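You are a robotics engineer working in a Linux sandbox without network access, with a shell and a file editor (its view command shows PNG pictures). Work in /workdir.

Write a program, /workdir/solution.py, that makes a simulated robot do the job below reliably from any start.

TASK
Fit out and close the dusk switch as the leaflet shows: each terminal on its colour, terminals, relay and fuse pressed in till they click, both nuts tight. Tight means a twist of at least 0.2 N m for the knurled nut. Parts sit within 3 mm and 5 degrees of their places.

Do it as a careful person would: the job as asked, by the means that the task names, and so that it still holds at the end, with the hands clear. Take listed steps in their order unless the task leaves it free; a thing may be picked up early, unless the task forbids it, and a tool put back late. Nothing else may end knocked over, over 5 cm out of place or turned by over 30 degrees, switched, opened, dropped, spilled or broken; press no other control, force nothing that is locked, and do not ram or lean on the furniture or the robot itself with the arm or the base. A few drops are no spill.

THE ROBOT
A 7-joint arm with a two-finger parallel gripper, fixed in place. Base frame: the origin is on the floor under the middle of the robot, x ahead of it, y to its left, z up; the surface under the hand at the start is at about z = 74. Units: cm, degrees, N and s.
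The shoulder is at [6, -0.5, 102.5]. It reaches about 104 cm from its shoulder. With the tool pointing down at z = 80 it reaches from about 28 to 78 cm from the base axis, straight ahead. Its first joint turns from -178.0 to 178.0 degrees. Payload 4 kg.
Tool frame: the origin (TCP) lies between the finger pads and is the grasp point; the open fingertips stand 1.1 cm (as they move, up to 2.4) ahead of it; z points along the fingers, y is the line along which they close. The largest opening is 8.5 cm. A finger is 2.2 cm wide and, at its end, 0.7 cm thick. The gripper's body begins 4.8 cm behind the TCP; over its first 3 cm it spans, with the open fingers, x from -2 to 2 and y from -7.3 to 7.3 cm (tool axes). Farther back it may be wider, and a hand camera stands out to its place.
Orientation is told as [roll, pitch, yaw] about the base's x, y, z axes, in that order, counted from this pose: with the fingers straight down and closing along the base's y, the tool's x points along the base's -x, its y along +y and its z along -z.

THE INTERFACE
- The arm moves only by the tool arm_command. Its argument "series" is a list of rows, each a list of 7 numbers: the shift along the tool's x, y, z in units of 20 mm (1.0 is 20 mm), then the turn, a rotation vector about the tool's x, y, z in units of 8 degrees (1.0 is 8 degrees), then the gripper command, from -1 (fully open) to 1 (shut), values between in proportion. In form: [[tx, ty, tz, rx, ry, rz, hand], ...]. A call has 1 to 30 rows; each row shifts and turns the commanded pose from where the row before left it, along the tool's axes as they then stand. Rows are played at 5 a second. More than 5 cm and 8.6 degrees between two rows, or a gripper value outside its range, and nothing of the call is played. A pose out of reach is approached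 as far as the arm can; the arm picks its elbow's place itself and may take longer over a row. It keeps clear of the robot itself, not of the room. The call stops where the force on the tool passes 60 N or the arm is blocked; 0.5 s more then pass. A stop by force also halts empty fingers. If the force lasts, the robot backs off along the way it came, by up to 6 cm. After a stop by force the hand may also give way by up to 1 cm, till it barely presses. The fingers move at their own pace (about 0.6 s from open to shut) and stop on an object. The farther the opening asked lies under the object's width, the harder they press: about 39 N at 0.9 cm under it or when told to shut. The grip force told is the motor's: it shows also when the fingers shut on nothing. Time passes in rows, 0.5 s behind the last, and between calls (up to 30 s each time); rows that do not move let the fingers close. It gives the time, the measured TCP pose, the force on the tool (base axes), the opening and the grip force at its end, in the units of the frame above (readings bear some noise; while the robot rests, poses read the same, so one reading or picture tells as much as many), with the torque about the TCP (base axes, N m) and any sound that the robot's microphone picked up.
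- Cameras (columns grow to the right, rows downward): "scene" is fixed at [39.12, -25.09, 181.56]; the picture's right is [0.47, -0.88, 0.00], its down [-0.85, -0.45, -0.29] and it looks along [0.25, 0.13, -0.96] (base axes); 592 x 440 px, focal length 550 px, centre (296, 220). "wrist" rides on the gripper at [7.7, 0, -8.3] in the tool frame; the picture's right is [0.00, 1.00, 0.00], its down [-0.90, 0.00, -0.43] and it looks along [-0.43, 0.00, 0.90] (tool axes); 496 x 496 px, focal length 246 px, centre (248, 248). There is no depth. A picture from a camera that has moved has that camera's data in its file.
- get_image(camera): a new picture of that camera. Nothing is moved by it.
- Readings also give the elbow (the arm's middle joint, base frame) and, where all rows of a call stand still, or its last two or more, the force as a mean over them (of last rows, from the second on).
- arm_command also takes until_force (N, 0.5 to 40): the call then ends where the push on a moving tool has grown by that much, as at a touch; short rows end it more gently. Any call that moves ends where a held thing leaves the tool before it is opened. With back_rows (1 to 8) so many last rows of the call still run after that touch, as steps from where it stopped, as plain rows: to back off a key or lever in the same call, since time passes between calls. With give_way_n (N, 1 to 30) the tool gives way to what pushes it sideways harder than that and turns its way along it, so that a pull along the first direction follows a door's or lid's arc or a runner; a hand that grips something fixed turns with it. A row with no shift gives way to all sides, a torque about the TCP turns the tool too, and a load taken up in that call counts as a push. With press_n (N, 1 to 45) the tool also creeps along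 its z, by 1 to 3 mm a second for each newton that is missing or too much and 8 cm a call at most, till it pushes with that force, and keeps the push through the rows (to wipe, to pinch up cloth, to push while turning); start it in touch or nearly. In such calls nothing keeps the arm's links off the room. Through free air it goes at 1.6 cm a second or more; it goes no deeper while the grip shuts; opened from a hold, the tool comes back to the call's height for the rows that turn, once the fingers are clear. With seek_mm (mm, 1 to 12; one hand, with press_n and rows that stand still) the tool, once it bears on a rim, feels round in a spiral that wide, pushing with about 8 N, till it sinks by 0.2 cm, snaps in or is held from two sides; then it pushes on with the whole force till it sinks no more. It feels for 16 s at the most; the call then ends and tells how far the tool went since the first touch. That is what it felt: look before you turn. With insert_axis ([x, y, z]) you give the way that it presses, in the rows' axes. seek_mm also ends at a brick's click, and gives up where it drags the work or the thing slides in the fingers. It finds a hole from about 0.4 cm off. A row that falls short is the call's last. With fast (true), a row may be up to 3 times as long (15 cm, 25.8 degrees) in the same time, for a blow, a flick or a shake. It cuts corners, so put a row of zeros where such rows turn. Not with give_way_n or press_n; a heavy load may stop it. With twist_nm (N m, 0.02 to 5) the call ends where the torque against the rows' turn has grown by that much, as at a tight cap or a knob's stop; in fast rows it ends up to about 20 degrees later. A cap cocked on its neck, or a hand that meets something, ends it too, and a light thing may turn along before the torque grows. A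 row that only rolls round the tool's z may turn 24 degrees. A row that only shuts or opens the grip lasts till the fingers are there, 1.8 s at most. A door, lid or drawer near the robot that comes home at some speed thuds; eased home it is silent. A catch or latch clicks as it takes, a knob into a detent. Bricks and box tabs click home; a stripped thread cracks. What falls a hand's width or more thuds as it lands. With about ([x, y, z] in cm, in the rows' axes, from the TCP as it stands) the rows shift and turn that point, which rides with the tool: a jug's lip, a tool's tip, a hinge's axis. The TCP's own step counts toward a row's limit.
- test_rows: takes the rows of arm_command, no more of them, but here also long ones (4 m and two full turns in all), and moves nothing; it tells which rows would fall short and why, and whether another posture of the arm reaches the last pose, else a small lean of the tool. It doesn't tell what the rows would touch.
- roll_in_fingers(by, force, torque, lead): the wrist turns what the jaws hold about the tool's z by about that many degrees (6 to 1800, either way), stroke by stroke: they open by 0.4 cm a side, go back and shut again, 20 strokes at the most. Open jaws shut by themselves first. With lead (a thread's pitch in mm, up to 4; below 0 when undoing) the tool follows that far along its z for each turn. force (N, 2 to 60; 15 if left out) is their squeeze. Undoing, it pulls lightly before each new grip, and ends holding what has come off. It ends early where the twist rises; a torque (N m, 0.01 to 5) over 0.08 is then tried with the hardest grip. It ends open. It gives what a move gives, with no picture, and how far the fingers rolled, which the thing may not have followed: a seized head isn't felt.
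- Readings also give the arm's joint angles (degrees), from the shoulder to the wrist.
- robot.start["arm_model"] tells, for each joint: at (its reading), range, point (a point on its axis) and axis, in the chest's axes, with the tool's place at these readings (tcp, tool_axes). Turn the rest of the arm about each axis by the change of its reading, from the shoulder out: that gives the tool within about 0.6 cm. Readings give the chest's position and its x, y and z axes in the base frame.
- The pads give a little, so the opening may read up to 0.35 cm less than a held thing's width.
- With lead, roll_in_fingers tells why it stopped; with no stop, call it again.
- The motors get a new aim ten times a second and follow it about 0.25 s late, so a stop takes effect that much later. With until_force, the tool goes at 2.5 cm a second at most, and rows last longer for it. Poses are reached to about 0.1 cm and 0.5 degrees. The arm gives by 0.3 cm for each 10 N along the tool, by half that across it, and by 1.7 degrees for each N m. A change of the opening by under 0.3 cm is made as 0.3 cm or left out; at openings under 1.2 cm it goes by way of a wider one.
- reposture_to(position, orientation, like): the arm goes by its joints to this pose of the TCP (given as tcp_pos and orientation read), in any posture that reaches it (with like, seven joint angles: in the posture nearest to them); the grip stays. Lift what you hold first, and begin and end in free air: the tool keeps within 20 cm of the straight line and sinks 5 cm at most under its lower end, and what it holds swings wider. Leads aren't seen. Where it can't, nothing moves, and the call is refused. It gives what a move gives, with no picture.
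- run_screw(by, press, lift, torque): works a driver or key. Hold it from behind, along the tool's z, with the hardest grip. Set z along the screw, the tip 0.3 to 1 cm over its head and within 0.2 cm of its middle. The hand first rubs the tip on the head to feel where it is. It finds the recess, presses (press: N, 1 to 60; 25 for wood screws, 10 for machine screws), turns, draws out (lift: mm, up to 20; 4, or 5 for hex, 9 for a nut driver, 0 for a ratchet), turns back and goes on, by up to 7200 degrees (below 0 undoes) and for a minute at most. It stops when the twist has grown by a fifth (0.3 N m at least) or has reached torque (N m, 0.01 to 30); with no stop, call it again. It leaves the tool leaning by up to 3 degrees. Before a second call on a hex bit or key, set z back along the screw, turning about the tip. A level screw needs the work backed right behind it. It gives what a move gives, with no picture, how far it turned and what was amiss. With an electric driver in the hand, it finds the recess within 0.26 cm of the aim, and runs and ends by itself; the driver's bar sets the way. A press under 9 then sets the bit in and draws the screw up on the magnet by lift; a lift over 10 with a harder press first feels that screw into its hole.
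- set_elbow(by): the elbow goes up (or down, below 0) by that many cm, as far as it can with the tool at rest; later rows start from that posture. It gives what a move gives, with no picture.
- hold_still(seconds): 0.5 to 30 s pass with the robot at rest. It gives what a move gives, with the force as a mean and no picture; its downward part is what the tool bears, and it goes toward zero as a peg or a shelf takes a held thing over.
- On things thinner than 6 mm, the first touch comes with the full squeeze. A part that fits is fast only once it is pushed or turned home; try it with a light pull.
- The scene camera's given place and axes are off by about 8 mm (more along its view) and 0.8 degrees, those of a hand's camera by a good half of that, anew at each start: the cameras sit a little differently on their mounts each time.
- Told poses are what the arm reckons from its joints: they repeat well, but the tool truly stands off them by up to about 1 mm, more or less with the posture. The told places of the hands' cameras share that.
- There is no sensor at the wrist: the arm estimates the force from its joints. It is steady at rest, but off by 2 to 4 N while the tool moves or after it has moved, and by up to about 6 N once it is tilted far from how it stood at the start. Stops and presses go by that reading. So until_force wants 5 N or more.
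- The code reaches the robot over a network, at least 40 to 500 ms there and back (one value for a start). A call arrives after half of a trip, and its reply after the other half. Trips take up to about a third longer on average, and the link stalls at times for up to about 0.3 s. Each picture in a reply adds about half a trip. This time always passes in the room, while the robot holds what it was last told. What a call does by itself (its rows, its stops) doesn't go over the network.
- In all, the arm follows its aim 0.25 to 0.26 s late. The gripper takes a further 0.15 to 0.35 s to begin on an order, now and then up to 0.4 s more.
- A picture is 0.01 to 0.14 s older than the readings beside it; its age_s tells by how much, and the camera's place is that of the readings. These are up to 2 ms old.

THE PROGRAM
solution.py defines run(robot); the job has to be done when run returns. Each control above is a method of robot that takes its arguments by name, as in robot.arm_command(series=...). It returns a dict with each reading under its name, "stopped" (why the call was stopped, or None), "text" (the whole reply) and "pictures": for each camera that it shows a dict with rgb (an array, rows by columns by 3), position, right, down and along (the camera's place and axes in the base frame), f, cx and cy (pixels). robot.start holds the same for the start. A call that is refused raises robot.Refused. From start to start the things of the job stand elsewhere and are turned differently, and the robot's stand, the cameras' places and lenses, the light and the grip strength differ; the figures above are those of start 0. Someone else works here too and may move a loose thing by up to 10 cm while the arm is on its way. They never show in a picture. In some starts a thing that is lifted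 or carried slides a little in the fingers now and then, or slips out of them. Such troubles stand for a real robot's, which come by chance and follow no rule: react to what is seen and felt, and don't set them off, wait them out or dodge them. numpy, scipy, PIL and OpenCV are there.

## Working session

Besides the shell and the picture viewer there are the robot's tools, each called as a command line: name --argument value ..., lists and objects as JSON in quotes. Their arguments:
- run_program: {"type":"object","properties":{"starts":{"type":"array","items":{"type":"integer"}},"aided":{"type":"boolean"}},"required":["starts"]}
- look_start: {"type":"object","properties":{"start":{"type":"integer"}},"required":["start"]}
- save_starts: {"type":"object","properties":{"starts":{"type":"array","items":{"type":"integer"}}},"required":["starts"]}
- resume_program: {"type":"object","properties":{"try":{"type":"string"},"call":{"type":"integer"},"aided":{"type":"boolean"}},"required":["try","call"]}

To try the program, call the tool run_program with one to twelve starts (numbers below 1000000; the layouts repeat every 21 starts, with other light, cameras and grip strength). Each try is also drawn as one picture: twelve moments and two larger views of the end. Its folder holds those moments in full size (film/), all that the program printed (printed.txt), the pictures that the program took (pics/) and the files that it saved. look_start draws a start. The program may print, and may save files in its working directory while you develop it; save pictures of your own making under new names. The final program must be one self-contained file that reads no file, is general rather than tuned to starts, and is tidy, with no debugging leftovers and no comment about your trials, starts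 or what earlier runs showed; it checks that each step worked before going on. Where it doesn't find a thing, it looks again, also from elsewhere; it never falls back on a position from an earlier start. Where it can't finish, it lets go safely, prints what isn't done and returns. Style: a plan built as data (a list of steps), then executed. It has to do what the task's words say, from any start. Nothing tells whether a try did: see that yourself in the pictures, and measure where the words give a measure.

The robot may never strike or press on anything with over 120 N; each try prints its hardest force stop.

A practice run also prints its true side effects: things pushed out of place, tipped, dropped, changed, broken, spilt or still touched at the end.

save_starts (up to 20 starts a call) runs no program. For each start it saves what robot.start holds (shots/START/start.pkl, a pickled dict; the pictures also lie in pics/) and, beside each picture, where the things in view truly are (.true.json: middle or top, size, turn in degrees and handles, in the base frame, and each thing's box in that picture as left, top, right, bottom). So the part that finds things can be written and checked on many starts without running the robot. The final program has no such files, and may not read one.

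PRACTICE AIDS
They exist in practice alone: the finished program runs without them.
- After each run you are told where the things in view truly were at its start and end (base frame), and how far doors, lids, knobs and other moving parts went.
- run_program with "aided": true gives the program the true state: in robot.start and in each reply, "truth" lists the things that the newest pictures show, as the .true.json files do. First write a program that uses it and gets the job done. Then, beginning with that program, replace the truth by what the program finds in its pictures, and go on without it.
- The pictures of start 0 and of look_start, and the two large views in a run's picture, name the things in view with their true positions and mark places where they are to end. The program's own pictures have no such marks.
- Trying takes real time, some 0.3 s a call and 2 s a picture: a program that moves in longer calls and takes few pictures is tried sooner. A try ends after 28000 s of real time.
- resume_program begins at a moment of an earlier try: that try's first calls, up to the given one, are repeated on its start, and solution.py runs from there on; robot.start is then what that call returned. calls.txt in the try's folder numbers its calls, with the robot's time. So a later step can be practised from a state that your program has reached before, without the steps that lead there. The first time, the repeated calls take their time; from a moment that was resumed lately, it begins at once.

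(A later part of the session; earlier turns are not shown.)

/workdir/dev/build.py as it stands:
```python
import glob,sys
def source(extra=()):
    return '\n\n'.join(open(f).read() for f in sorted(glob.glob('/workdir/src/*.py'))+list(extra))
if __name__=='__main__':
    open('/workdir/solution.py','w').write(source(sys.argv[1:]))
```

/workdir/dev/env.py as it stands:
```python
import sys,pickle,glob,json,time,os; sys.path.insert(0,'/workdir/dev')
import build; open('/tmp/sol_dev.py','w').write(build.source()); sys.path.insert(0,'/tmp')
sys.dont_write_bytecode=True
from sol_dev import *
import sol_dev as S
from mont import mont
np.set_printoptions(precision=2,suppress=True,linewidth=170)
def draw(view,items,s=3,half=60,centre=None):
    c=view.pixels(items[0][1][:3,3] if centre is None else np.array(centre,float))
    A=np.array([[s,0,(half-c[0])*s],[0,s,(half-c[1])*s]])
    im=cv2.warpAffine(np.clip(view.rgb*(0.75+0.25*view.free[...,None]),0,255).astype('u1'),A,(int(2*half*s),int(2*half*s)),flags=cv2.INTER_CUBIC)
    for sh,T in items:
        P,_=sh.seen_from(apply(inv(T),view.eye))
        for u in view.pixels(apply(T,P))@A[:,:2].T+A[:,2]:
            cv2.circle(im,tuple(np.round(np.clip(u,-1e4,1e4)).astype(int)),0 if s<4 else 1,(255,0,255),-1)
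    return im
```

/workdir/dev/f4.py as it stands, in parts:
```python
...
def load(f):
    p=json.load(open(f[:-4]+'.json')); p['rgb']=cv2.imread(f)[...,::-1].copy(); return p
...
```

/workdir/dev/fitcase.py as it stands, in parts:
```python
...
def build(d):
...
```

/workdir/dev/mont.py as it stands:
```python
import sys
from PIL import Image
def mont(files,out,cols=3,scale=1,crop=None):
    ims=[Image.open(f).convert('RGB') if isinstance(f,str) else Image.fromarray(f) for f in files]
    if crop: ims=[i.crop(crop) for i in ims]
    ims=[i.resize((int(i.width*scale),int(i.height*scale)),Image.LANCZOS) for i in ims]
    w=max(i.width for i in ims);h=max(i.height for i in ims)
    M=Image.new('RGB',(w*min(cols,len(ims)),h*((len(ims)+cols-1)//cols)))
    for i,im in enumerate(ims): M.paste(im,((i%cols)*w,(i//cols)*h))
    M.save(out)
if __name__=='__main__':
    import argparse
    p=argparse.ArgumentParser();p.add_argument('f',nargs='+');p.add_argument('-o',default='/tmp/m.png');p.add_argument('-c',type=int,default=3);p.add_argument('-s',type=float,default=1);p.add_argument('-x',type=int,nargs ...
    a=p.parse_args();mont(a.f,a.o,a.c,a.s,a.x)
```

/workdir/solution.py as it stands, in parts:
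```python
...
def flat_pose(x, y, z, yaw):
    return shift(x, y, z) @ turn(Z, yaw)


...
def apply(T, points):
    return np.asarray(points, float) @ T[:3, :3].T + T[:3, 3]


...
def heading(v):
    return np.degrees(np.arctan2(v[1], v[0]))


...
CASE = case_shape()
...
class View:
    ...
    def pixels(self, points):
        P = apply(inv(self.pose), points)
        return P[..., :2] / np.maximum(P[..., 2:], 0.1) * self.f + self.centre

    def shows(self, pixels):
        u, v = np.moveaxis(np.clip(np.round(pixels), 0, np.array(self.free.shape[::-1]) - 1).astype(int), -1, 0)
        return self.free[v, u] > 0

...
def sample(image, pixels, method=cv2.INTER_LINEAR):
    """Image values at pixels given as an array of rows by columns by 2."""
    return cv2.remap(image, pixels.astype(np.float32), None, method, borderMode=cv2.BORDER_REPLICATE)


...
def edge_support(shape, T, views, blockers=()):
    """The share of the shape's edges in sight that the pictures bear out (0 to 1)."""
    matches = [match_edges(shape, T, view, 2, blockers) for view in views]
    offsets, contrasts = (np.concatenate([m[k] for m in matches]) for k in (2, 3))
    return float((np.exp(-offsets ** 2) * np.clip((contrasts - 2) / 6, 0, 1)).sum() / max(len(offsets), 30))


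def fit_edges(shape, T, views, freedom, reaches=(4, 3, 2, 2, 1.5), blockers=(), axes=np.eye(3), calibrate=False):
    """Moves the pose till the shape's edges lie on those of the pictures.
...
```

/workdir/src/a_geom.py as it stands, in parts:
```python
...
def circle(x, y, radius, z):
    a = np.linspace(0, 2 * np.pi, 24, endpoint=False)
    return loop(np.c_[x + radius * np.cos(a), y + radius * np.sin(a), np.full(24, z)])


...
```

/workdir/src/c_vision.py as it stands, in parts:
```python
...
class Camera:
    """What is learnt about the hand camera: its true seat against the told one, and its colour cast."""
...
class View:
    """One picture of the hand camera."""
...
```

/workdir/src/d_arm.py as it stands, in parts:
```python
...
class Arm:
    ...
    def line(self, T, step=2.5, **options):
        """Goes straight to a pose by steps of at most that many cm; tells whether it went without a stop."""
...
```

run_program --starts '[1,3,4,6,8,9,12,13,16,19]' --aided true

```text
start 1: the program ran to its end; ended at 396 s after 205 calls; force stops 0; side effects: none; picture: runs/006_start1/film.png
truly, at the start (base frame, cm): dusk switch case middle [65.9, -2.8, 78.0], turned -158.0 degrees; slide-in grommet middle [59.7, -37.8, 75.9], turned 39.0 degrees; slide-in grommet middle [57.3, -30.8, 75.9], turned 141.0 degrees; sensor lid middle [70.6, -27.7, 77.6], turned -94.0 degrees; rail terminal middle [64.3, 31.5, 75.5], turned 37.0 degrees; rail terminal middle [64.1, 12.8, 75.5], turned 168.0 degrees; rail terminal middle [47.6, 19.0, 74.6], turned 140.0 degrees; plug-in relay middle [48.1, 10.9, 75.5], turned 160.0 degrees; plug-in fuse middle [73.3, 29.8, 75.3], turned -150.0 degrees; knurled nut middle [65.9, -39.7, 75.1], turned 177.0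 degrees; knurled nut middle [50.7, -32.4, 75.6], turned 6.0 degrees
truly, at the end (base frame, cm): dusk switch case middle [65.9, -2.8, 78.0], turned -158.0 degrees; slide-in grommet middle [54.9, -34.8, 75.9], turned 48.0 degrees; slide-in grommet middle [57.3, -30.8, 75.9], turned 141.0 degrees; sensor lid middle [70.6, -27.7, 77.6], turned -94.0 degrees; rail terminal middle [64.3, 31.5, 75.5], turned 37.0 degrees; rail terminal middle [64.1, 12.8, 75.5], turned 168.0 degrees; rail terminal middle [47.6, 19.0, 74.6], turned 140.0 degrees; plug-in relay middle [48.1, 10.9, 75.5], turned 160.0 degrees; plug-in fuse middle [73.3, 29.8, 75.3], turned -150.0 degrees; knurled nut middle [65.9, -39.7, 75.1], turned 177.0 degrees; knurled nut middle [50.7, -32.4, 75.6], turned 6.0 degrees; electrics board middle [64.0, 21.0, 75.0], turned -90.0 degrees; dusk switch leaflet middle [90.9, -4.5, 87.3], turned -89.0 degrees
50 cpu 3 True

start 3: the program ran to its end; ended at 418 s after 198 calls; force stops 0; side effects: none; picture: runs/006_start3/film.png
truly, at the start (base frame, cm): dusk switch case middle [63.3, -15.4, 78.0], turned -172.0 degrees; slide-in grommet middle [56.9, -32.0, 75.9], turned -47.0 degrees; slide-in grommet middle [65.4, -26.1, 75.2], turned 180.0 degrees; sensor lid middle [63.2, -49.8, 77.6], turned -141.0 degrees; rail terminal middle [76.4, 6.4, 75.5], turned -152.0 degrees; rail terminal middle [69.0, 20.2, 75.5], turned 75.0 degrees; rail terminal middle [57.3, 3.2, 75.5], turned -145.0 degrees; plug-in relay middle [79.7, 11.4, 76.0], turned -3.0 degrees; plug-in fuse middle [61.6, -1.1, 75.3], turned -173.0 degrees; knurled nut middle [81.4, -27.2, 75.1], turned -32.0 degrees; knurled nut middle [54.7, -27.1, 75.1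], turned -178.0 degrees
truly, at the end (base frame, cm): dusk switch case middle [63.3, -15.4, 78.0], turned -172.0 degrees; slide-in grommet middle [56.9, -32.0, 75.9], turned -47.0 degrees; slide-in grommet middle [65.4, -26.1, 75.2], turned 180.0 degrees; sensor lid middle [63.2, -49.8, 77.6], turned -141.0 degrees; rail terminal middle [76.4, 6.4, 75.5], turned -152.0 degrees; rail terminal middle [69.0, 20.2, 75.5], turned 75.0 degrees; rail terminal middle [57.3, 3.2, 75.5], turned -145.0 degrees; plug-in relay middle [79.7, 11.4, 76.0], turned -3.0 degrees; plug-in fuse middle [61.6, -1.1, 75.3], turned -173.0 degrees; knurled nut middle [81.4, -27.2, 75.1], turned -32.0 degrees; knurled nut middle [54.7, -27.1, 75.1], turned -178.0 degrees; electrics board middle [67.5, 10.3, 75.0], turned -90.0 degrees
none ('plug-in relay', 79.7, 11.4, 76.0) 0
none ('knurled nut', 81.4, -27.2, 75.1) 0
48 cpu 3 True

start 4: the program ran to its end; ended at 335 s after 198 calls; force stops 0; side effects: none; picture: runs/006_start4/film.png
truly, at the start (base frame, cm): dusk switch case middle [56.6, -1.7, 78.0], turned 91.0 degrees; slide-in grommet middle [51.7, -26.3, 75.9], turned 121.0 degrees; slide-in grommet middle [58.2, -23.8, 75.9], turned -74.0 degrees; sensor lid middle [68.7, -36.4, 77.6], turned -4.0 degrees; rail terminal middle [68.0, 11.0, 75.5], turned -81.0 degrees; rail terminal middle [78.6, 22.2, 75.4], turned -2.0 degrees; rail terminal middle [64.4, 11.8, 75.5], turned -36.0 degrees; plug-in relay middle [74.8, 30.9, 76.0], turned -24.0 degrees; plug-in fuse middle [71.1, 33.1, 74.4], turned -104.0 degrees; knurled nut middle [68.8, -21.5, 75.6], turned -82.0 degrees; knurled nut middle [52.8, -17.1, 75.1], turned -8.0 degrees; electrics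 board middle [64.1, 20.5, 75.0], turned -92.0 degrees
truly, at the end (base frame, cm): dusk switch case middle [56.6, -1.7, 78.0], turned 91.0 degrees; slide-in grommet middle [51.7, -26.3, 75.9], turned 121.0 degrees; slide-in grommet middle [58.2, -23.8, 75.9], turned -74.0 degrees; sensor lid middle [68.7, -36.4, 77.6], turned -4.0 degrees; rail terminal middle [68.0, 11.0, 75.5], turned -74.0 degrees; rail terminal middle [78.6, 22.2, 75.4], turned -2.0 degrees; rail terminal middle [66.4, 19.4, 75.5], turned -29.0 degrees; plug-in relay middle [74.8, 30.9, 76.0], turned -24.0 degrees; plug-in fuse middle [71.1, 33.1, 74.4], turned -104.0 degrees; knurled nut middle [68.8, -21.5, 75.6], turned -82.0 degrees; knurled nut middle [52.8, -17.1, 75.1], turned -8.0 degrees; electrics board middle [64.1, 20.5, 75.0], turned -92.0 degrees
none ('rail terminal', 78.6, 22.2, 75.4) 0
none ('plug-in relay', 74.8, 30.9, 76.0) 0
48 cpu 3 True

start 6: the program ran to its end; ended at 342 s after 208 calls; force stops 0; side effects: none; picture: runs/006_start6/film.png
truly, at the start (base frame, cm): dusk switch case middle [61.1, -3.7, 78.0], turned 8.0 degrees; slide-in grommet middle [53.6, -21.2, 75.9], turned 153.0 degrees; slide-in grommet middle [42.5, -34.4, 74.6], turned 93.0 degrees; sensor lid middle [59.3, -35.0, 77.6], turned -84.0 degrees; rail terminal middle [71.9, 24.3, 75.3], turned 2.0 degrees; rail terminal middle [54.4, 23.5, 75.5], turned -56.0 degrees; rail terminal middle [47.2, 12.2, 75.5], turned 128.0 degrees; plug-in relay middle [57.0, 29.3, 76.0], turned 32.0 degrees; plug-in fuse middle [55.3, 14.2, 75.3], turned -4.0 degrees; knurled nut middle [68.8, -18.3, 75.6], turned -88.0 degrees; knurled nut middle [46.1, -22.3, 75.6], turned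 -139.0 degrees; electrics board middle [57.3, 21.1, 75.0], turned -88.0 degrees; closing board middle [58.8, -29.5, 74.4], turned -88.0 degrees
truly, at the end (base frame, cm): dusk switch case middle [61.1, -3.7, 78.0], turned 8.0 degrees; slide-in grommet middle [53.6, -21.2, 75.9], turned 153.0 degrees; slide-in grommet middle [42.5, -34.4, 74.6], turned 93.0 degrees; sensor lid middle [59.3, -35.0, 77.6], turned -84.0 degrees; rail terminal middle [71.9, 24.3, 75.3], turned 2.0 degrees; rail terminal middle [54.4, 23.5, 75.5], turned -56.0 degrees; rail terminal middle [47.2, 12.2, 75.5], turned 128.0 degrees; plug-in relay middle [57.0, 29.3, 76.0], turned 32.0 degrees; plug-in fuse middle [55.3, 14.2, 75.3], turned -4.0 degrees; knurled nut middle [68.8, -18.3, 75.6], turned -88.0 degrees; knurled nut middle [46.1, -22.3, 75.6], turned -139.0 degrees; electrics board middle [57.3, 21.1, 75.0], turned -88.0 degrees
50 cpu 3 True

start 8: the program ran to its end; ended at 320 s after 201 calls; force stops 0; side effects: none; picture: runs/006_start8/film.png
truly, at the start (base frame, cm): dusk switch case middle [63.2, 0.2, 78.0], turned 158.0 degrees; slide-in grommet middle [51.8, -31.2, 75.9], turned 178.0 degrees; slide-in grommet middle [68.6, -12.8, 75.4], turned 1.0 degrees; sensor lid middle [68.3, -29.7, 77.6], turned 82.0 degrees; rail terminal middle [59.2, 35.1, 75.5], turned 1.0 degrees; rail terminal middle [70.7, 35.1, 75.5], turned 76.0 degrees; rail terminal middle [75.6, 29.1, 75.3], turned -5.0 degrees; plug-in relay middle [71.0, 30.0, 76.0], turned 9.0 degrees; plug-in fuse middle [72.3, 18.7, 75.3], turned -44.0 degrees; knurled nut middle [57.9, -28.6, 75.6], turned -176.0 degrees; knurled nut middle [50.8, -26.5, 75.6], turned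 -146.0 degrees; electrics board middle [60.8, 29.6, 75.0], turned -95.0 degrees
truly, at the end (base frame, cm): dusk switch case middle [63.2, 0.2, 78.0], turned 158.0 degrees; slide-in grommet middle [51.8, -31.2, 75.9], turned 178.0 degrees; slide-in grommet middle [68.6, -12.8, 75.4], turned 1.0 degrees; sensor lid middle [68.3, -29.7, 77.6], turned 82.0 degrees; rail terminal middle [59.2, 35.1, 75.5], turned 1.0 degrees; rail terminal middle [70.7, 35.1, 75.5], turned 76.0 degrees; rail terminal middle [75.6, 29.1, 75.3], turned -5.0 degrees; plug-in relay middle [71.0, 30.0, 76.0], turned 9.0 degrees; plug-in fuse middle [72.3, 18.7, 75.3], turned -44.0 degrees; knurled nut middle [57.9, -28.6, 75.6], turned -176.0 degrees; knurled nut middle [50.8, -26.5, 75.6], turned -146.0 degrees; electrics board middle [60.8, 29.6, 75.0], turned -95.0 degrees
none ('rail terminal', 75.6, 29.1, 75.3) 0
49 cpu 3 True

start 9: the program ran to its end; ended at 383 s after 205 calls; force stops 0; side effects: none; picture: runs/006_start9/film.png
truly, at the start (base frame, cm): dusk switch case middle [63.9, -13.3, 78.0], turned -36.0 degrees; slide-in grommet middle [63.7, -37.4, 75.9], turned -161.0 degrees; slide-in grommet middle [55.6, -38.9, 75.9], turned -155.0 degrees; sensor lid middle [75.4, -39.3, 77.6], turned 4.0 degrees; rail terminal middle [62.7, 22.9, 75.2], turned 90.0 degrees; rail terminal middle [78.1, 2.3, 75.5], turned -78.0 degrees; rail terminal middle [75.1, 18.7, 75.5], turned -91.0 degrees; plug-in relay middle [82.6, 16.8, 76.0], turned 173.0 degrees; plug-in fuse middle [55.7, 7.9, 75.3], turned -132.0 degrees; knurled nut middle [62.3, -44.8, 75.6], turned -72.0 degrees; knurled nut middle [67.3, -28.2, 75.6], turned 81.0 degrees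; electrics board middle [69.0, 11.0, 75.0], turned -90.0 degrees
truly, at the end (base frame, cm): dusk switch case middle [63.9, -13.3, 78.0], turned -36.0 degrees; slide-in grommet middle [63.7, -37.4, 75.9], turned -161.0 degrees; slide-in grommet middle [55.6, -38.9, 75.9], turned -155.0 degrees; sensor lid middle [75.4, -39.3, 77.6], turned 4.0 degrees; rail terminal middle [62.7, 22.9, 75.2], turned 90.0 degrees; rail terminal middle [78.1, 2.3, 75.5], turned -78.0 degrees; rail terminal middle [75.1, 18.7, 75.5], turned -91.0 degrees; plug-in relay middle [82.6, 16.8, 76.0], turned 173.0 degrees; plug-in fuse middle [55.7, 7.9, 75.3], turned -132.0 degrees; knurled nut middle [62.3, -44.8, 75.6], turned -72.0 degrees; knurled nut middle [67.3, -28.2, 75.6], turned 81.0 degrees; electrics board middle [69.0, 11.0, 75.0], turned -90.0 degrees
none ('plug-in relay', 82.6, 16.8, 76.0) 0
49 cpu 3 True

start 12: the program ran to its end; ended at 388 s after 202 calls; force stops 0; side effects: none; picture: runs/006_start12/film.png
truly, at the start (base frame, cm): dusk switch case middle [66.1, -18.7, 78.0], turned -67.0 degrees; slide-in grommet middle [63.6, -41.5, 75.9], turned 23.0 degrees; slide-in grommet middle [62.5, -34.2, 75.9], turned -143.0 degrees; sensor lid middle [75.6, -42.9, 77.6], turned 93.0 degrees; rail terminal middle [58.6, -0.9, 75.5], turned -83.0 degrees; rail terminal middle [83.6, 8.0, 75.1], turned -12.0 degrees; rail terminal middle [54.7, -3.4, 75.5], turned 177.0 degrees; plug-in relay middle [76.7, 11.4, 76.0], turned -5.0 degrees; plug-in fuse middle [73.6, 6.3, 75.3], turned 166.0 degrees; knurled nut middle [57.0, -34.9, 75.6], turned -40.0 degrees; knurled nut middle [55.6, -44.1, 75.6], turned -76.0 degrees; electrics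 board middle [68.3, 6.4, 75.0], turned -91.0 degrees
truly, at the end (base frame, cm): dusk switch case middle [66.1, -18.7, 78.0], turned -67.0 degrees; slide-in grommet middle [63.6, -41.5, 75.9], turned 23.0 degrees; slide-in grommet middle [62.5, -34.2, 75.9], turned -143.0 degrees; sensor lid middle [75.6, -42.9, 77.6], turned 93.0 degrees; rail terminal middle [58.6, -0.9, 75.5], turned -83.0 degrees; rail terminal middle [83.6, 8.0, 75.1], turned -12.0 degrees; rail terminal middle [54.7, -3.4, 75.5], turned 177.0 degrees; plug-in relay middle [76.7, 11.4, 76.0], turned -5.0 degrees; plug-in fuse middle [73.6, 6.3, 75.3], turned 166.0 degrees; knurled nut middle [57.0, -34.9, 75.6], turned -40.0 degrees; knurled nut middle [55.6, -44.1, 75.6], turned -76.0 degrees; electrics board middle [68.3, 6.4, 75.0], turned -91.0 degrees
none survey 160
none ('rail terminal', 83.6, 8.0, 75.1) 0
48 cpu 3 True

start 13: the program ran to its end; ended at 353 s after 201 calls; force stops 0; side effects: none; picture: runs/006_start13/film.png
truly, at the start (base frame, cm): dusk switch case middle [63.3, 0.2, 78.0], turned 42.0 degrees; slide-in grommet middle [69.5, -17.1, 75.9], turned -36.0 degrees; slide-in grommet middle [61.0, -20.4, 75.9], turned -149.0 degrees; sensor lid middle [62.9, -32.2, 77.6], turned -179.0 degrees; rail terminal middle [52.9, 14.4, 75.3], turned -92.0 degrees; rail terminal middle [74.6, 30.5, 75.5], turned -21.0 degrees; rail terminal middle [49.2, 15.8, 75.5], turned -102.0 degrees; plug-in relay middle [65.9, 25.5, 76.0], turned 20.0 degrees; plug-in fuse middle [73.8, 20.6, 75.3], turned 83.0 degrees; knurled nut middle [50.0, -31.7, 75.6], turned -23.0 degrees; knurled nut middle [49.7, -21.4, 75.6], turned 163.0 degrees; closing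 board middle [61.7, -27.5, 74.4], turned -88.0 degrees
truly, at the end (base frame, cm): dusk switch case middle [63.3, 0.2, 78.0], turned 42.0 degrees; slide-in grommet middle [69.5, -17.1, 75.9], turned -36.0 degrees; slide-in grommet middle [61.0, -20.4, 75.9], turned -149.0 degrees; sensor lid middle [62.9, -32.2, 77.6], turned -179.0 degrees; rail terminal middle [54.9, 8.5, 74.6], turned 98.0 degrees; rail terminal middle [74.6, 30.5, 75.5], turned -21.0 degrees; rail terminal middle [49.2, 15.8, 75.5], turned -102.0 degrees; plug-in relay middle [65.9, 25.5, 76.0], turned 20.0 degrees; plug-in fuse middle [73.8, 20.6, 75.3], turned 83.0 degrees; knurled nut middle [50.0, -31.7, 75.6], turned -23.0 degrees; knurled nut middle [49.7, -21.4, 75.6], turned 163.0 degrees; electrics board middle [61.1, 25.8, 75.0], turned -92.0 degrees; dusk switch leaflet middle [90.9, 0.7, 87.3], turned -88.0 degrees
none ('rail terminal', 74.6, 30.5, 75.5) 0
49 cpu 3 True

start 16: the program ran to its end; ended at 401 s after 200 calls; force stops 0; side effects: none; picture: runs/006_start16/film.png
truly, at the start (base frame, cm): dusk switch case middle [61.5, -13.6, 78.0], turned -94.0 degrees; slide-in grommet middle [54.9, -52.2, 75.2], turned -4.0 degrees; slide-in grommet middle [43.0, -31.0, 74.6], turned 136.0 degrees; sensor lid middle [61.6, -32.8, 77.6], turned 165.0 degrees; rail terminal middle [63.3, 2.3, 75.4], turned -85.0 degrees; rail terminal middle [45.0, 9.2, 75.5], turned -37.0 degrees; rail terminal middle [70.3, 7.3, 75.5], turned -5.0 degrees; plug-in relay middle [57.5, 19.0, 76.0], turned 135.0 degrees; plug-in fuse middle [58.0, 8.1, 75.3], turned -60.0 degrees; knurled nut middle [67.4, -47.9, 75.6], turned -11.0 degrees; knurled nut middle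 [46.8, -47.6, 75.6], turned 89.0 degrees; closing board middle [59.0, -39.0, 74.4], turned -90.0 degrees; dusk switch leaflet middle [86.3, -14.1, 87.3], turned -90.0 degrees
truly, at the end (base frame, cm): dusk switch case middle [61.5, -13.6, 78.0], turned -94.0 degrees; slide-in grommet middle [54.9, -52.2, 75.2], turned -4.0 degrees; slide-in grommet middle [43.0, -31.0, 74.6], turned 136.0 degrees; sensor lid middle [61.6, -32.8, 77.6], turned 165.0 degrees; rail terminal middle [63.3, 2.3, 75.4], turned -85.0 degrees; rail terminal middle [45.0, 9.2, 75.5], turned -37.0 degrees; rail terminal middle [70.3, 7.3, 75.5], turned -5.0 degrees; plug-in relay middle [57.5, 19.0, 76.0], turned 135.0 degrees; plug-in fuse middle [58.0, 8.1, 75.3], turned -60.0 degrees; knurled nut middle [67.4, -47.9, 75.6], turned -11.0 degrees; knurled nut middle [46.8, -47.6, 75.6], turned 89.0 degrees; electrics board middle [56.5, 13.1, 75.0], turned -85.0 degrees
none ('knurled nut', 67.4, -47.9, 75.6) 0
49 cpu 3 True

start 19: the program ran to its end; ended at 332 s after 194 calls; force stops 0; side effects: none; picture: runs/006_start19/film.png
truly, at the start (base frame, cm): dusk switch case middle [59.2, -32.4, 78.0], turned -105.0 degrees; slide-in grommet middle [60.4, -53.6, 75.9], turned 82.0 degrees; slide-in grommet middle [49.4, -51.1, 75.9], turned -50.0 degrees; sensor lid middle [67.2, -67.1, 77.6], turned 69.0 degrees; rail terminal middle [72.5, -4.4, 75.5], turned -178.0 degrees; rail terminal middle [65.4, -9.8, 75.5], turned -166.0 degrees; rail terminal middle [49.6, -19.1, 74.6], turned -37.0 degrees; plug-in relay middle [65.2, -1.7, 76.0], turned 148.0 degrees; plug-in fuse middle [76.2, 0.2, 75.3], turned 168.0 degrees; knurled nut middle [73.9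, -48.2, 75.6], turned -2.0 degrees; knurled nut middle [57.9, -48.1, 75.6], turned 34.0 degrees
truly, at the end (base frame, cm): dusk switch case middle [59.2, -32.4, 78.0], turned -105.0 degrees; slide-in grommet middle [60.4, -53.6, 75.9], turned 82.0 degrees; slide-in grommet middle [49.4, -51.1, 75.9], turned -50.0 degrees; sensor lid middle [67.2, -67.1, 77.6], turned 69.0 degrees; rail terminal middle [72.5, -4.4, 75.5], turned -178.0 degrees; rail terminal middle [65.4, -9.8, 75.5], turned -166.0 degrees; rail terminal middle [49.6, -19.1, 74.6], turned -37.0 degrees; plug-in relay middle [65.2, -1.7, 76.0], turned 148.0 degrees; plug-in fuse middle [76.2, 0.2, 75.3], turned 168.0 degrees; knurled nut middle [73.9, -48.2, 75.6], turned -2.0 degrees; knurled nut middle [57.9, -48.1, 75.6], turned 34.0 degrees; electrics board middle [63.5, -8.2, 75.0], turned -97.0 degrees
none survey 160
none ('sensor lid', 67.2, -67.1, 77.6) 210
none ('knurled nut', 73.9, -48.2, 75.6) 0
none ('knurled nut', 73.9, -48.2, 75.6) 270
46 cpu 3 True
```

```bash
cd /workdir/dev; cat >> env.py <<'EOF'
def loadrun(d,cam=None):
    log,truth=pickle.load(open(d+'/log.pkl','rb')); cam=cam or Camera()
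    F=sorted(glob.glob(d+'/pics/*wrist.png'))[1:]; assert len(F)==len(log),(len(F),len(log))
    class Lazy(dict):
        def __missing__(s,k):
            p=json.load(open(s['f'][:-4]+'.json')); p['rgb']=cv2.imread(s['f'])[...,::-1].copy()
            s['v']=View(p,cam,s['tool'],s['opening']); return s['v']
    return [Lazy(l,f=f) for l,f in zip(log,F)],truth,cam
RUNS=sorted(glob.glob('/workdir/runs/00[56]_start*'),key=lambda d:int(d.split('start')[1]))
EOF
python3 - <<'EOF'
from env import *
ims=[]
for d in RUNS:
    L,tr,cam=loadrun(d); print(d[-9:],[(x['centre'][:2],x['yaw']) for x in tr if x['name'] in('dusk switch leaflet','dusk switch case')])
    if d.split('start')[1] in('5','16','19'): ims+=[L[i]['f'] for i in(0,1,6,8)]
mont(ims,'/tmp/m.png',4,0.8)
EOF
```

```text
05_start0 [([59.5, -12.5], -118.0), ([91.1, -12.1], -90.0)]
06_start1 [([65.9, -2.8], -158.0), ([90.9, -4.5], -89.0)]
06_start3 [([63.3, -15.4], -172.0), ([96.9, -16.3], -90.0)]
06_start4 [([56.6, -1.7], 91.0), ([90.4, -4.6], -90.0)]
05_start5 [([61.9, -4.7], -148.0), ([95.0, -4.0], -90.0)]
06_start6 [([61.1, -3.7], 8.0), ([85.9, -10.9], -91.0)]
06_start8 [([63.2, 0.2], 158.0), ([91.1, -5.4], -90.0)]
06_start9 [([63.9, -13.3], -36.0), ([96.1, -14.8], -88.0)]
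6_start12 [([66.1, -18.7], -67.0), ([96.0, -18.3], -91.0)]
6_start13 [([63.3, 0.2], 42.0), ([90.9, 0.7], -88.0)]
6_start16 [([61.5, -13.6], -94.0), ([86.3, -14.1], -90.0)]
6_start19 [([59.2, -32.4], -105.0), ([90.8, -43.2], -92.0)]
```

View /tmp/m.png

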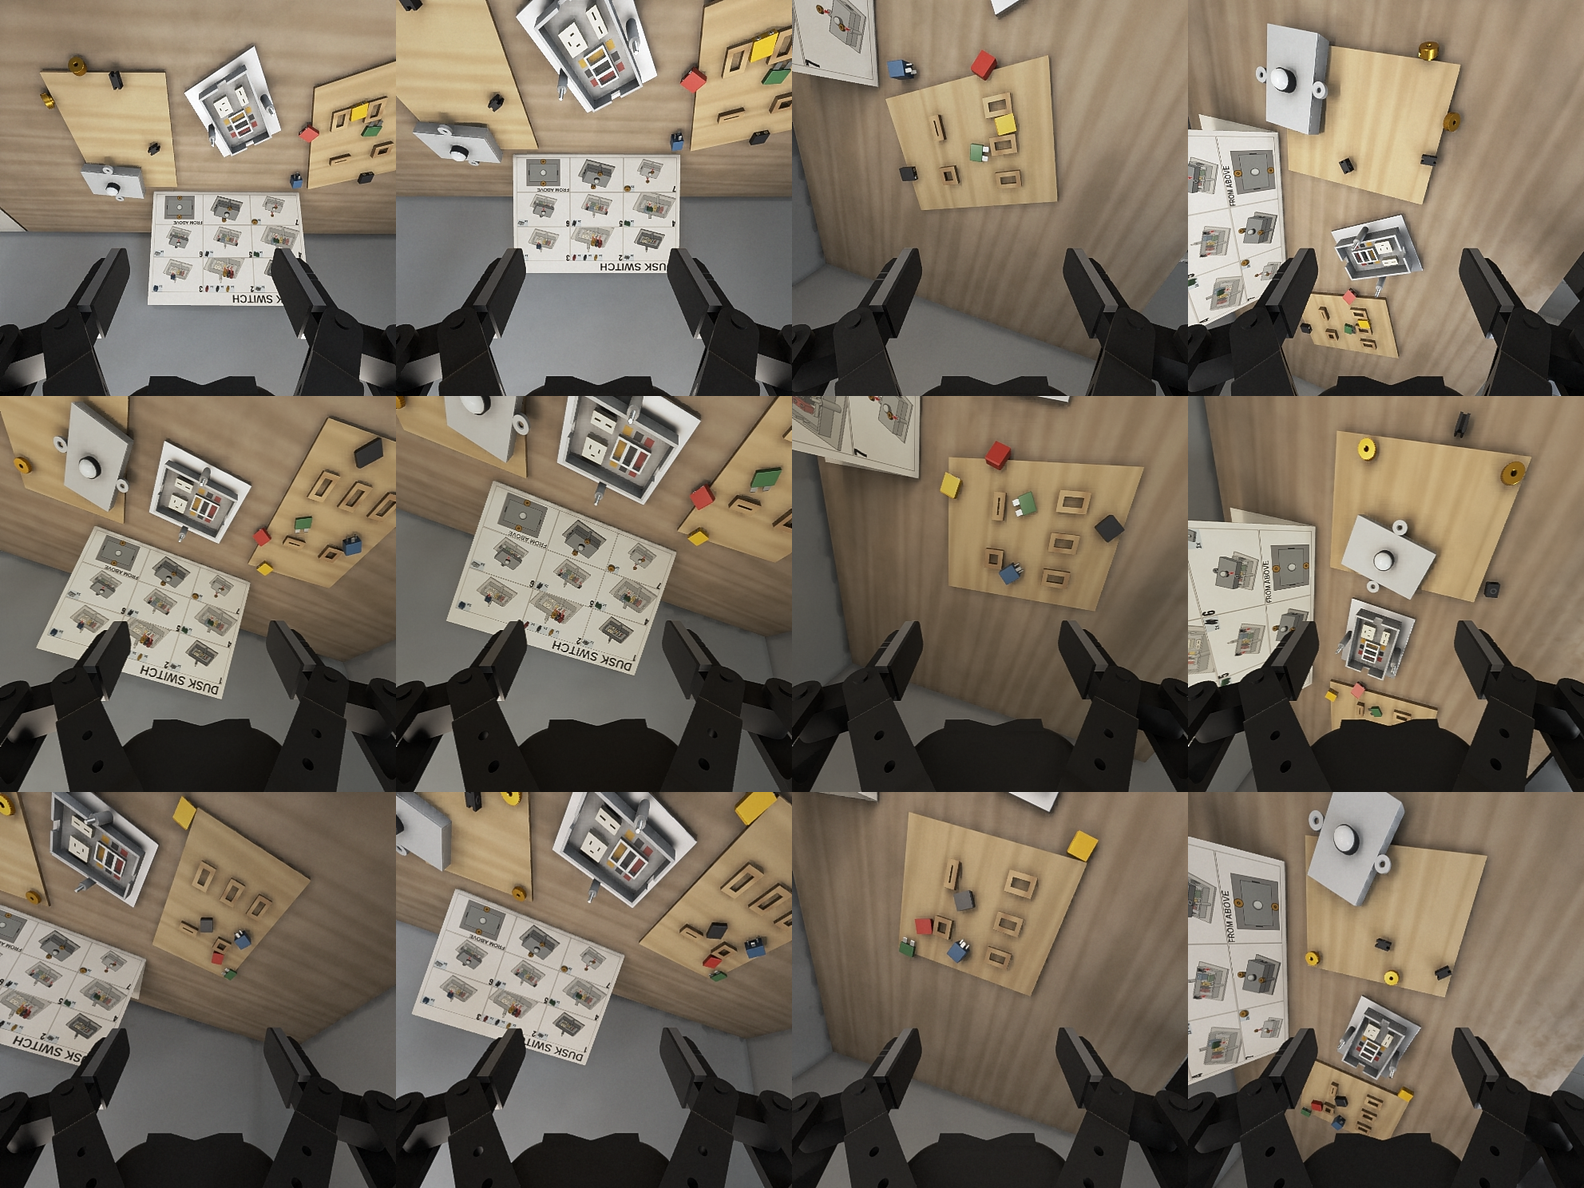

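```bash
cd /workdir
cd dev; cat > cal.py <<'EOF'
from env import *
out={}
rows={}
for d in RUNS:
    L,tr,cam=loadrun(d); c=[x for x in tr if x['name']=='dusk switch case'][0]
    V=[l['v'] for l in L if l['tag']=='case']
    T=fit_edges(CASE,flat_pose(*c['centre'][:2],74,c['yaw']),V,(3,3,.05,0,0,.5),(14,12,10,8,6,4,3,2,2,1.5),calibrate=True)
    out[d]=(cam.seat,T)
    print(d[-7:],T[:3,3]-[*c['centre'][:2],74],round(heading(T[:3,0])-c['yaw'],1),cam.seat[:3,3],np.degrees(Rotation.from_matrix(cam.seat[:3,:3]).as_rotvec()),np.array([edge_support(CASE,T,[v]) for v in V]),end=' ')
    def col(v,P):
        px=v.pixels(np.array(P,float)); ok=v.shows(px)
        return np.median(sample(v.rgb,px[ok][None])[0],0) if ok.any() else np.full(3,np.nan)
    ring=[apply(T,(11*np.cos(a),10*np.sin(a),0)) for a in np.arange(0,6.3,.1)]
    tab=np.array([col(v,ring) for v in V]); print(np.median(tab,0),tab[:,1].round())
    g=np.median(tab,0)
    def add(k,c): rows.setdefault(k,[]).append([np.log(c[0]/g[0]*g[1]/c[1]),np.log(c[1]/g[1]*g[2]/c[2]),c[1]/g[1]])
    for v in V: add('plate',col(v,apply(T,[(x,y,1) for x in(-7,-4,4,7) for y in(-6,6)])))
    for l in L:
        v=l['v']
        if l['tag']=='survey':
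            for x in tr:
                if 'board' in x['name']: add('board',col(v,apply(flat_pose(*x['centre'][:2],74.9,x['yaw']),[(i,j,0) for i in(-8,-2,2,8) for j in(-11,0,11)])))
                if 'lid' in x['name']: add('lid',col(v,apply(flat_pose(*x['centre'][:2],77.7,x['yaw']),[(i,j,0) for i in(-5,5) for j in(-3,0,3)])))
                if 'leaflet' in x['name']: add('leaf',col(v,apply(flat_pose(*x['centre'][:2],74,x['yaw']),[(i,-9.55+.58*j,j) for i in range(-20,20) for j in(1,3,5,7)])))
        if isinstance(l['tag'],tuple): add('table',col(v,[np.array(l['tag'][1:])*[1,1,0]+[i,j,74] for i in (-25,25) for j in (-15,0,15)]))
pickle.dump(out,open('cal.pkl','wb'))
for k,r in rows.items(): print(k,np.nanpercentile(r,[2,15,50,85,98],axis=0).T.tolist().__repr__()[:0],*np.nanpercentile(r,[2,15,50,85,98],axis=0).T)
EOF
python3 cal.py
```

```text
_start0 [-0.06  0.09  0.09] -0.1 [ 0.23 -0.18 -0.35] [-0.26 -0.33 -0.28] [0.87 0.82 0.76 0.85] [134.41 117.01  96.71] [119. 111. 115. 126.]
_start1 [ 0.  0. -0.] -0.1 [-0.11  0.17  0.98] [ 0.37  0.56 -0.31] [0.87 0.87 0.86 0.92] [173.09 154.3  133.55] [154. 158. 155. 153.]
_start3 [ 0.05  0.18 -0.08] 0.4 [-0.55  0.07  0.23] [-0.1  -0.25 -0.12] [0.67 0.83 0.76 0.71] [227.9  195.46 160.79] [197. 166. 194. 209.]
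_start4 [-0.01 -0.01  0.05] -0.3 [ 0.4  -0.05  0.48] [ 0.25 -0.01  0.26] [0.85 0.87 0.85 0.88] [158.8  142.38 121.71] [147. 131. 138. 151.]
_start5 [0.06 0.01 0.03] -0.5 [-0.1  -0.7   0.19] [ 0.13 -0.13 -0.17] [0.85 0.88 0.88 0.91] [166.63 147.73 123.65] [155. 119. 141. 156.]
_start6 [0.01 0.01 0.02] -0.4 [-0.14  0.15 -0.61] [0.54 0.14 0.18] [0.9  0.88 0.91 0.91] [153.08 133.94 111.96] [144. 129. 135. 133.]
_start8 [ 0.04 -0.01  0.  ] -0.1 [-0.43  0.22  0.43] [ 0.05 -0.34 -0.16] [0.9  0.91 0.9  0.92] [155.13 131.88 107.47] [135. 124. 129. 134.]
_start9 [-0.14  0.08 -0.02] 0.3 [-0.59  0.16  0.08] [ 0.29 -0.28  0.02] [0.91 0.89 0.86 0.9 ] [167.26 136.49 107.86] [134. 139. 133. 150.]
start12 [-0.01 -0.04 -0.03] 0.3 [-0.21  0.22 -0.41] [ 0.38  0.18 -0.21] [0.89 0.89 0.87 0.89] [160.19 143.37 121.35] [164. 139. 136. 148.]
start13 [-0.05  0.02 -0.04] 0.2 [ 0.58 -0.18  0.17] [ 0.27 -0.13 -0.1 ] [0.84 0.88 0.88 0.92] [140.19 130.92 113.96] [135. 133. 123. 129.]
start16 [-0.01  0.07  0.06] -0.0 [-0.18  0.57 -0.43] [0.11 0.55 0.35] [0.86 0.88 0.87 0.91] [140.83 119.69  95.27] [127. 111. 112. 135.]
start19 [ 0.01  0.01 -0.04] -0.5 [ 0.13 -0.13 -0.45] [ 0.17 -0.11  0.22] [0.91 0.89 0.87 0.91] [133.53 114.55  94.68] [106. 109. 123. 120.]
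plate  [-0.16 -0.15 -0.14 -0.11 -0.1 ] [-0.21 -0.19 -0.18 -0.17 -0.15] [1.01 1.22 1.46 1.59 1.7 ]
lid  [-0.15 -0.14 -0.01  0.02  0.03] [-0.19 -0.18  0.04  0.09  0.13] [0.88 1.02 1.26 1.48 1.64]
board  [-0.09 -0.01  0.    0.01  0.02] [0.06 0.08 0.1  0.11 0.13] [1.07 1.11 1.21 1.31 1.34]
leaf  [-0.15 -0.12 -0.11 -0.09 -0.08] [-0.17 -0.14 -0.12 -0.11 -0.1 ] [0.92 1.09 1.37 1.47 1.54]
table  [-0.13 -0.06 -0.01  0.01  0.03] [-0.14 -0.07 -0.01  0.02  0.03] [0.59 0.73 0.86 1.02 1.33]
```

```bash
cd /workdir/dev; cat > st.py <<'EOF'
from env import *
cal=pickle.load(open('cal.pkl','rb'))
ims=[];pts={}
for d in RUNS:
    L,tr,cam=loadrun(d); cam.seat,T=cal[d]
    V=[l['v'] for l in L if l['tag']=='case']
    ring=apply(T,[(11*np.cos(a),10*np.sin(a),0) for a in np.arange(0,6.3,.1)])
    g=np.median(np.concatenate([sample(v.rgb,v.pixels(ring)[v.shows(v.pixels(ring))][None])[0] for v in V]),0)
    for l in L:
        if not isinstance(l['tag'],tuple) or l['tag'][0] in('sensor lid','electrics board'): continue
        v=l['v']; c=np.array(l['tag'][1:]); u=v.pixels(c); 
        gr=np.stack(np.meshgrid(np.arange(-7,8,3.5),np.arange(-7,8,3.5)),-1)
        P=sample(v.rgb,u+gr).reshape(-1,3)/g; pts.setdefault(l['tag'][0],[]).append(P)
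        a=np.arange(0,6.3,.4); P=sample(v.rgb,(u+np.r_[np.c_[np.cos(a),np.sin(a)]*36,np.c_[np.cos(a),np.sin(a)]*44])[None])[0]/g; pts.setdefault('bg',[]).append(P)
        if d[-6:]=='start3' : ims.append(draw(v,[],1.8,44,c))
        del l['v']
mont(ims[:36],'/tmp/m1.png',10)
im=np.full((620,1580,3),255,'u1')
cols={'bg':(150,150,150),'rail terminal':(255,0,0),'slide-in grommet':(0,0,0),'plug-in relay':(0,0,255),'plug-in fuse':(0,170,0),'knurled nut':(255,160,0)}
for k in cols:
    P=np.log(np.concatenate(pts[k])+.05); a=P[:,0]-P[:,1]; b=P[:,1]-P[:,2]
    for x,y,z in zip(a,b,P[:,1]):
        cv2.circle(im,(int(250+x*300),int(420-y*250)),1,cols[k],-1); cv2.circle(im,(int(1020+y*300),int(150-z*180)),1,cols[k],-1)
for t in np.arange(-2.5,1.6,.5):
    cv2.line(im,(int(250+t*300),0),(int(250+t*300),620),(200,220,255)) if t>-1 else 0; cv2.line(im,(0,int(420-t*250)),(760,int(420-t*250)),(200,220,255))
    cv2.line(im,(int(1020+t*300),0),(int(1020+t*300),620),(200,220,255)) if t>-1 else 0; cv2.line(im,(780,int(150-t*180)),(1580,int(150-t*180)),(200,220,255))
mont([cv2.imread('/tmp/m1.png')[...,::-1].copy(),im],'/tmp/m.png',1)
EOF
python3 st.py
```

```text
(no output)
```

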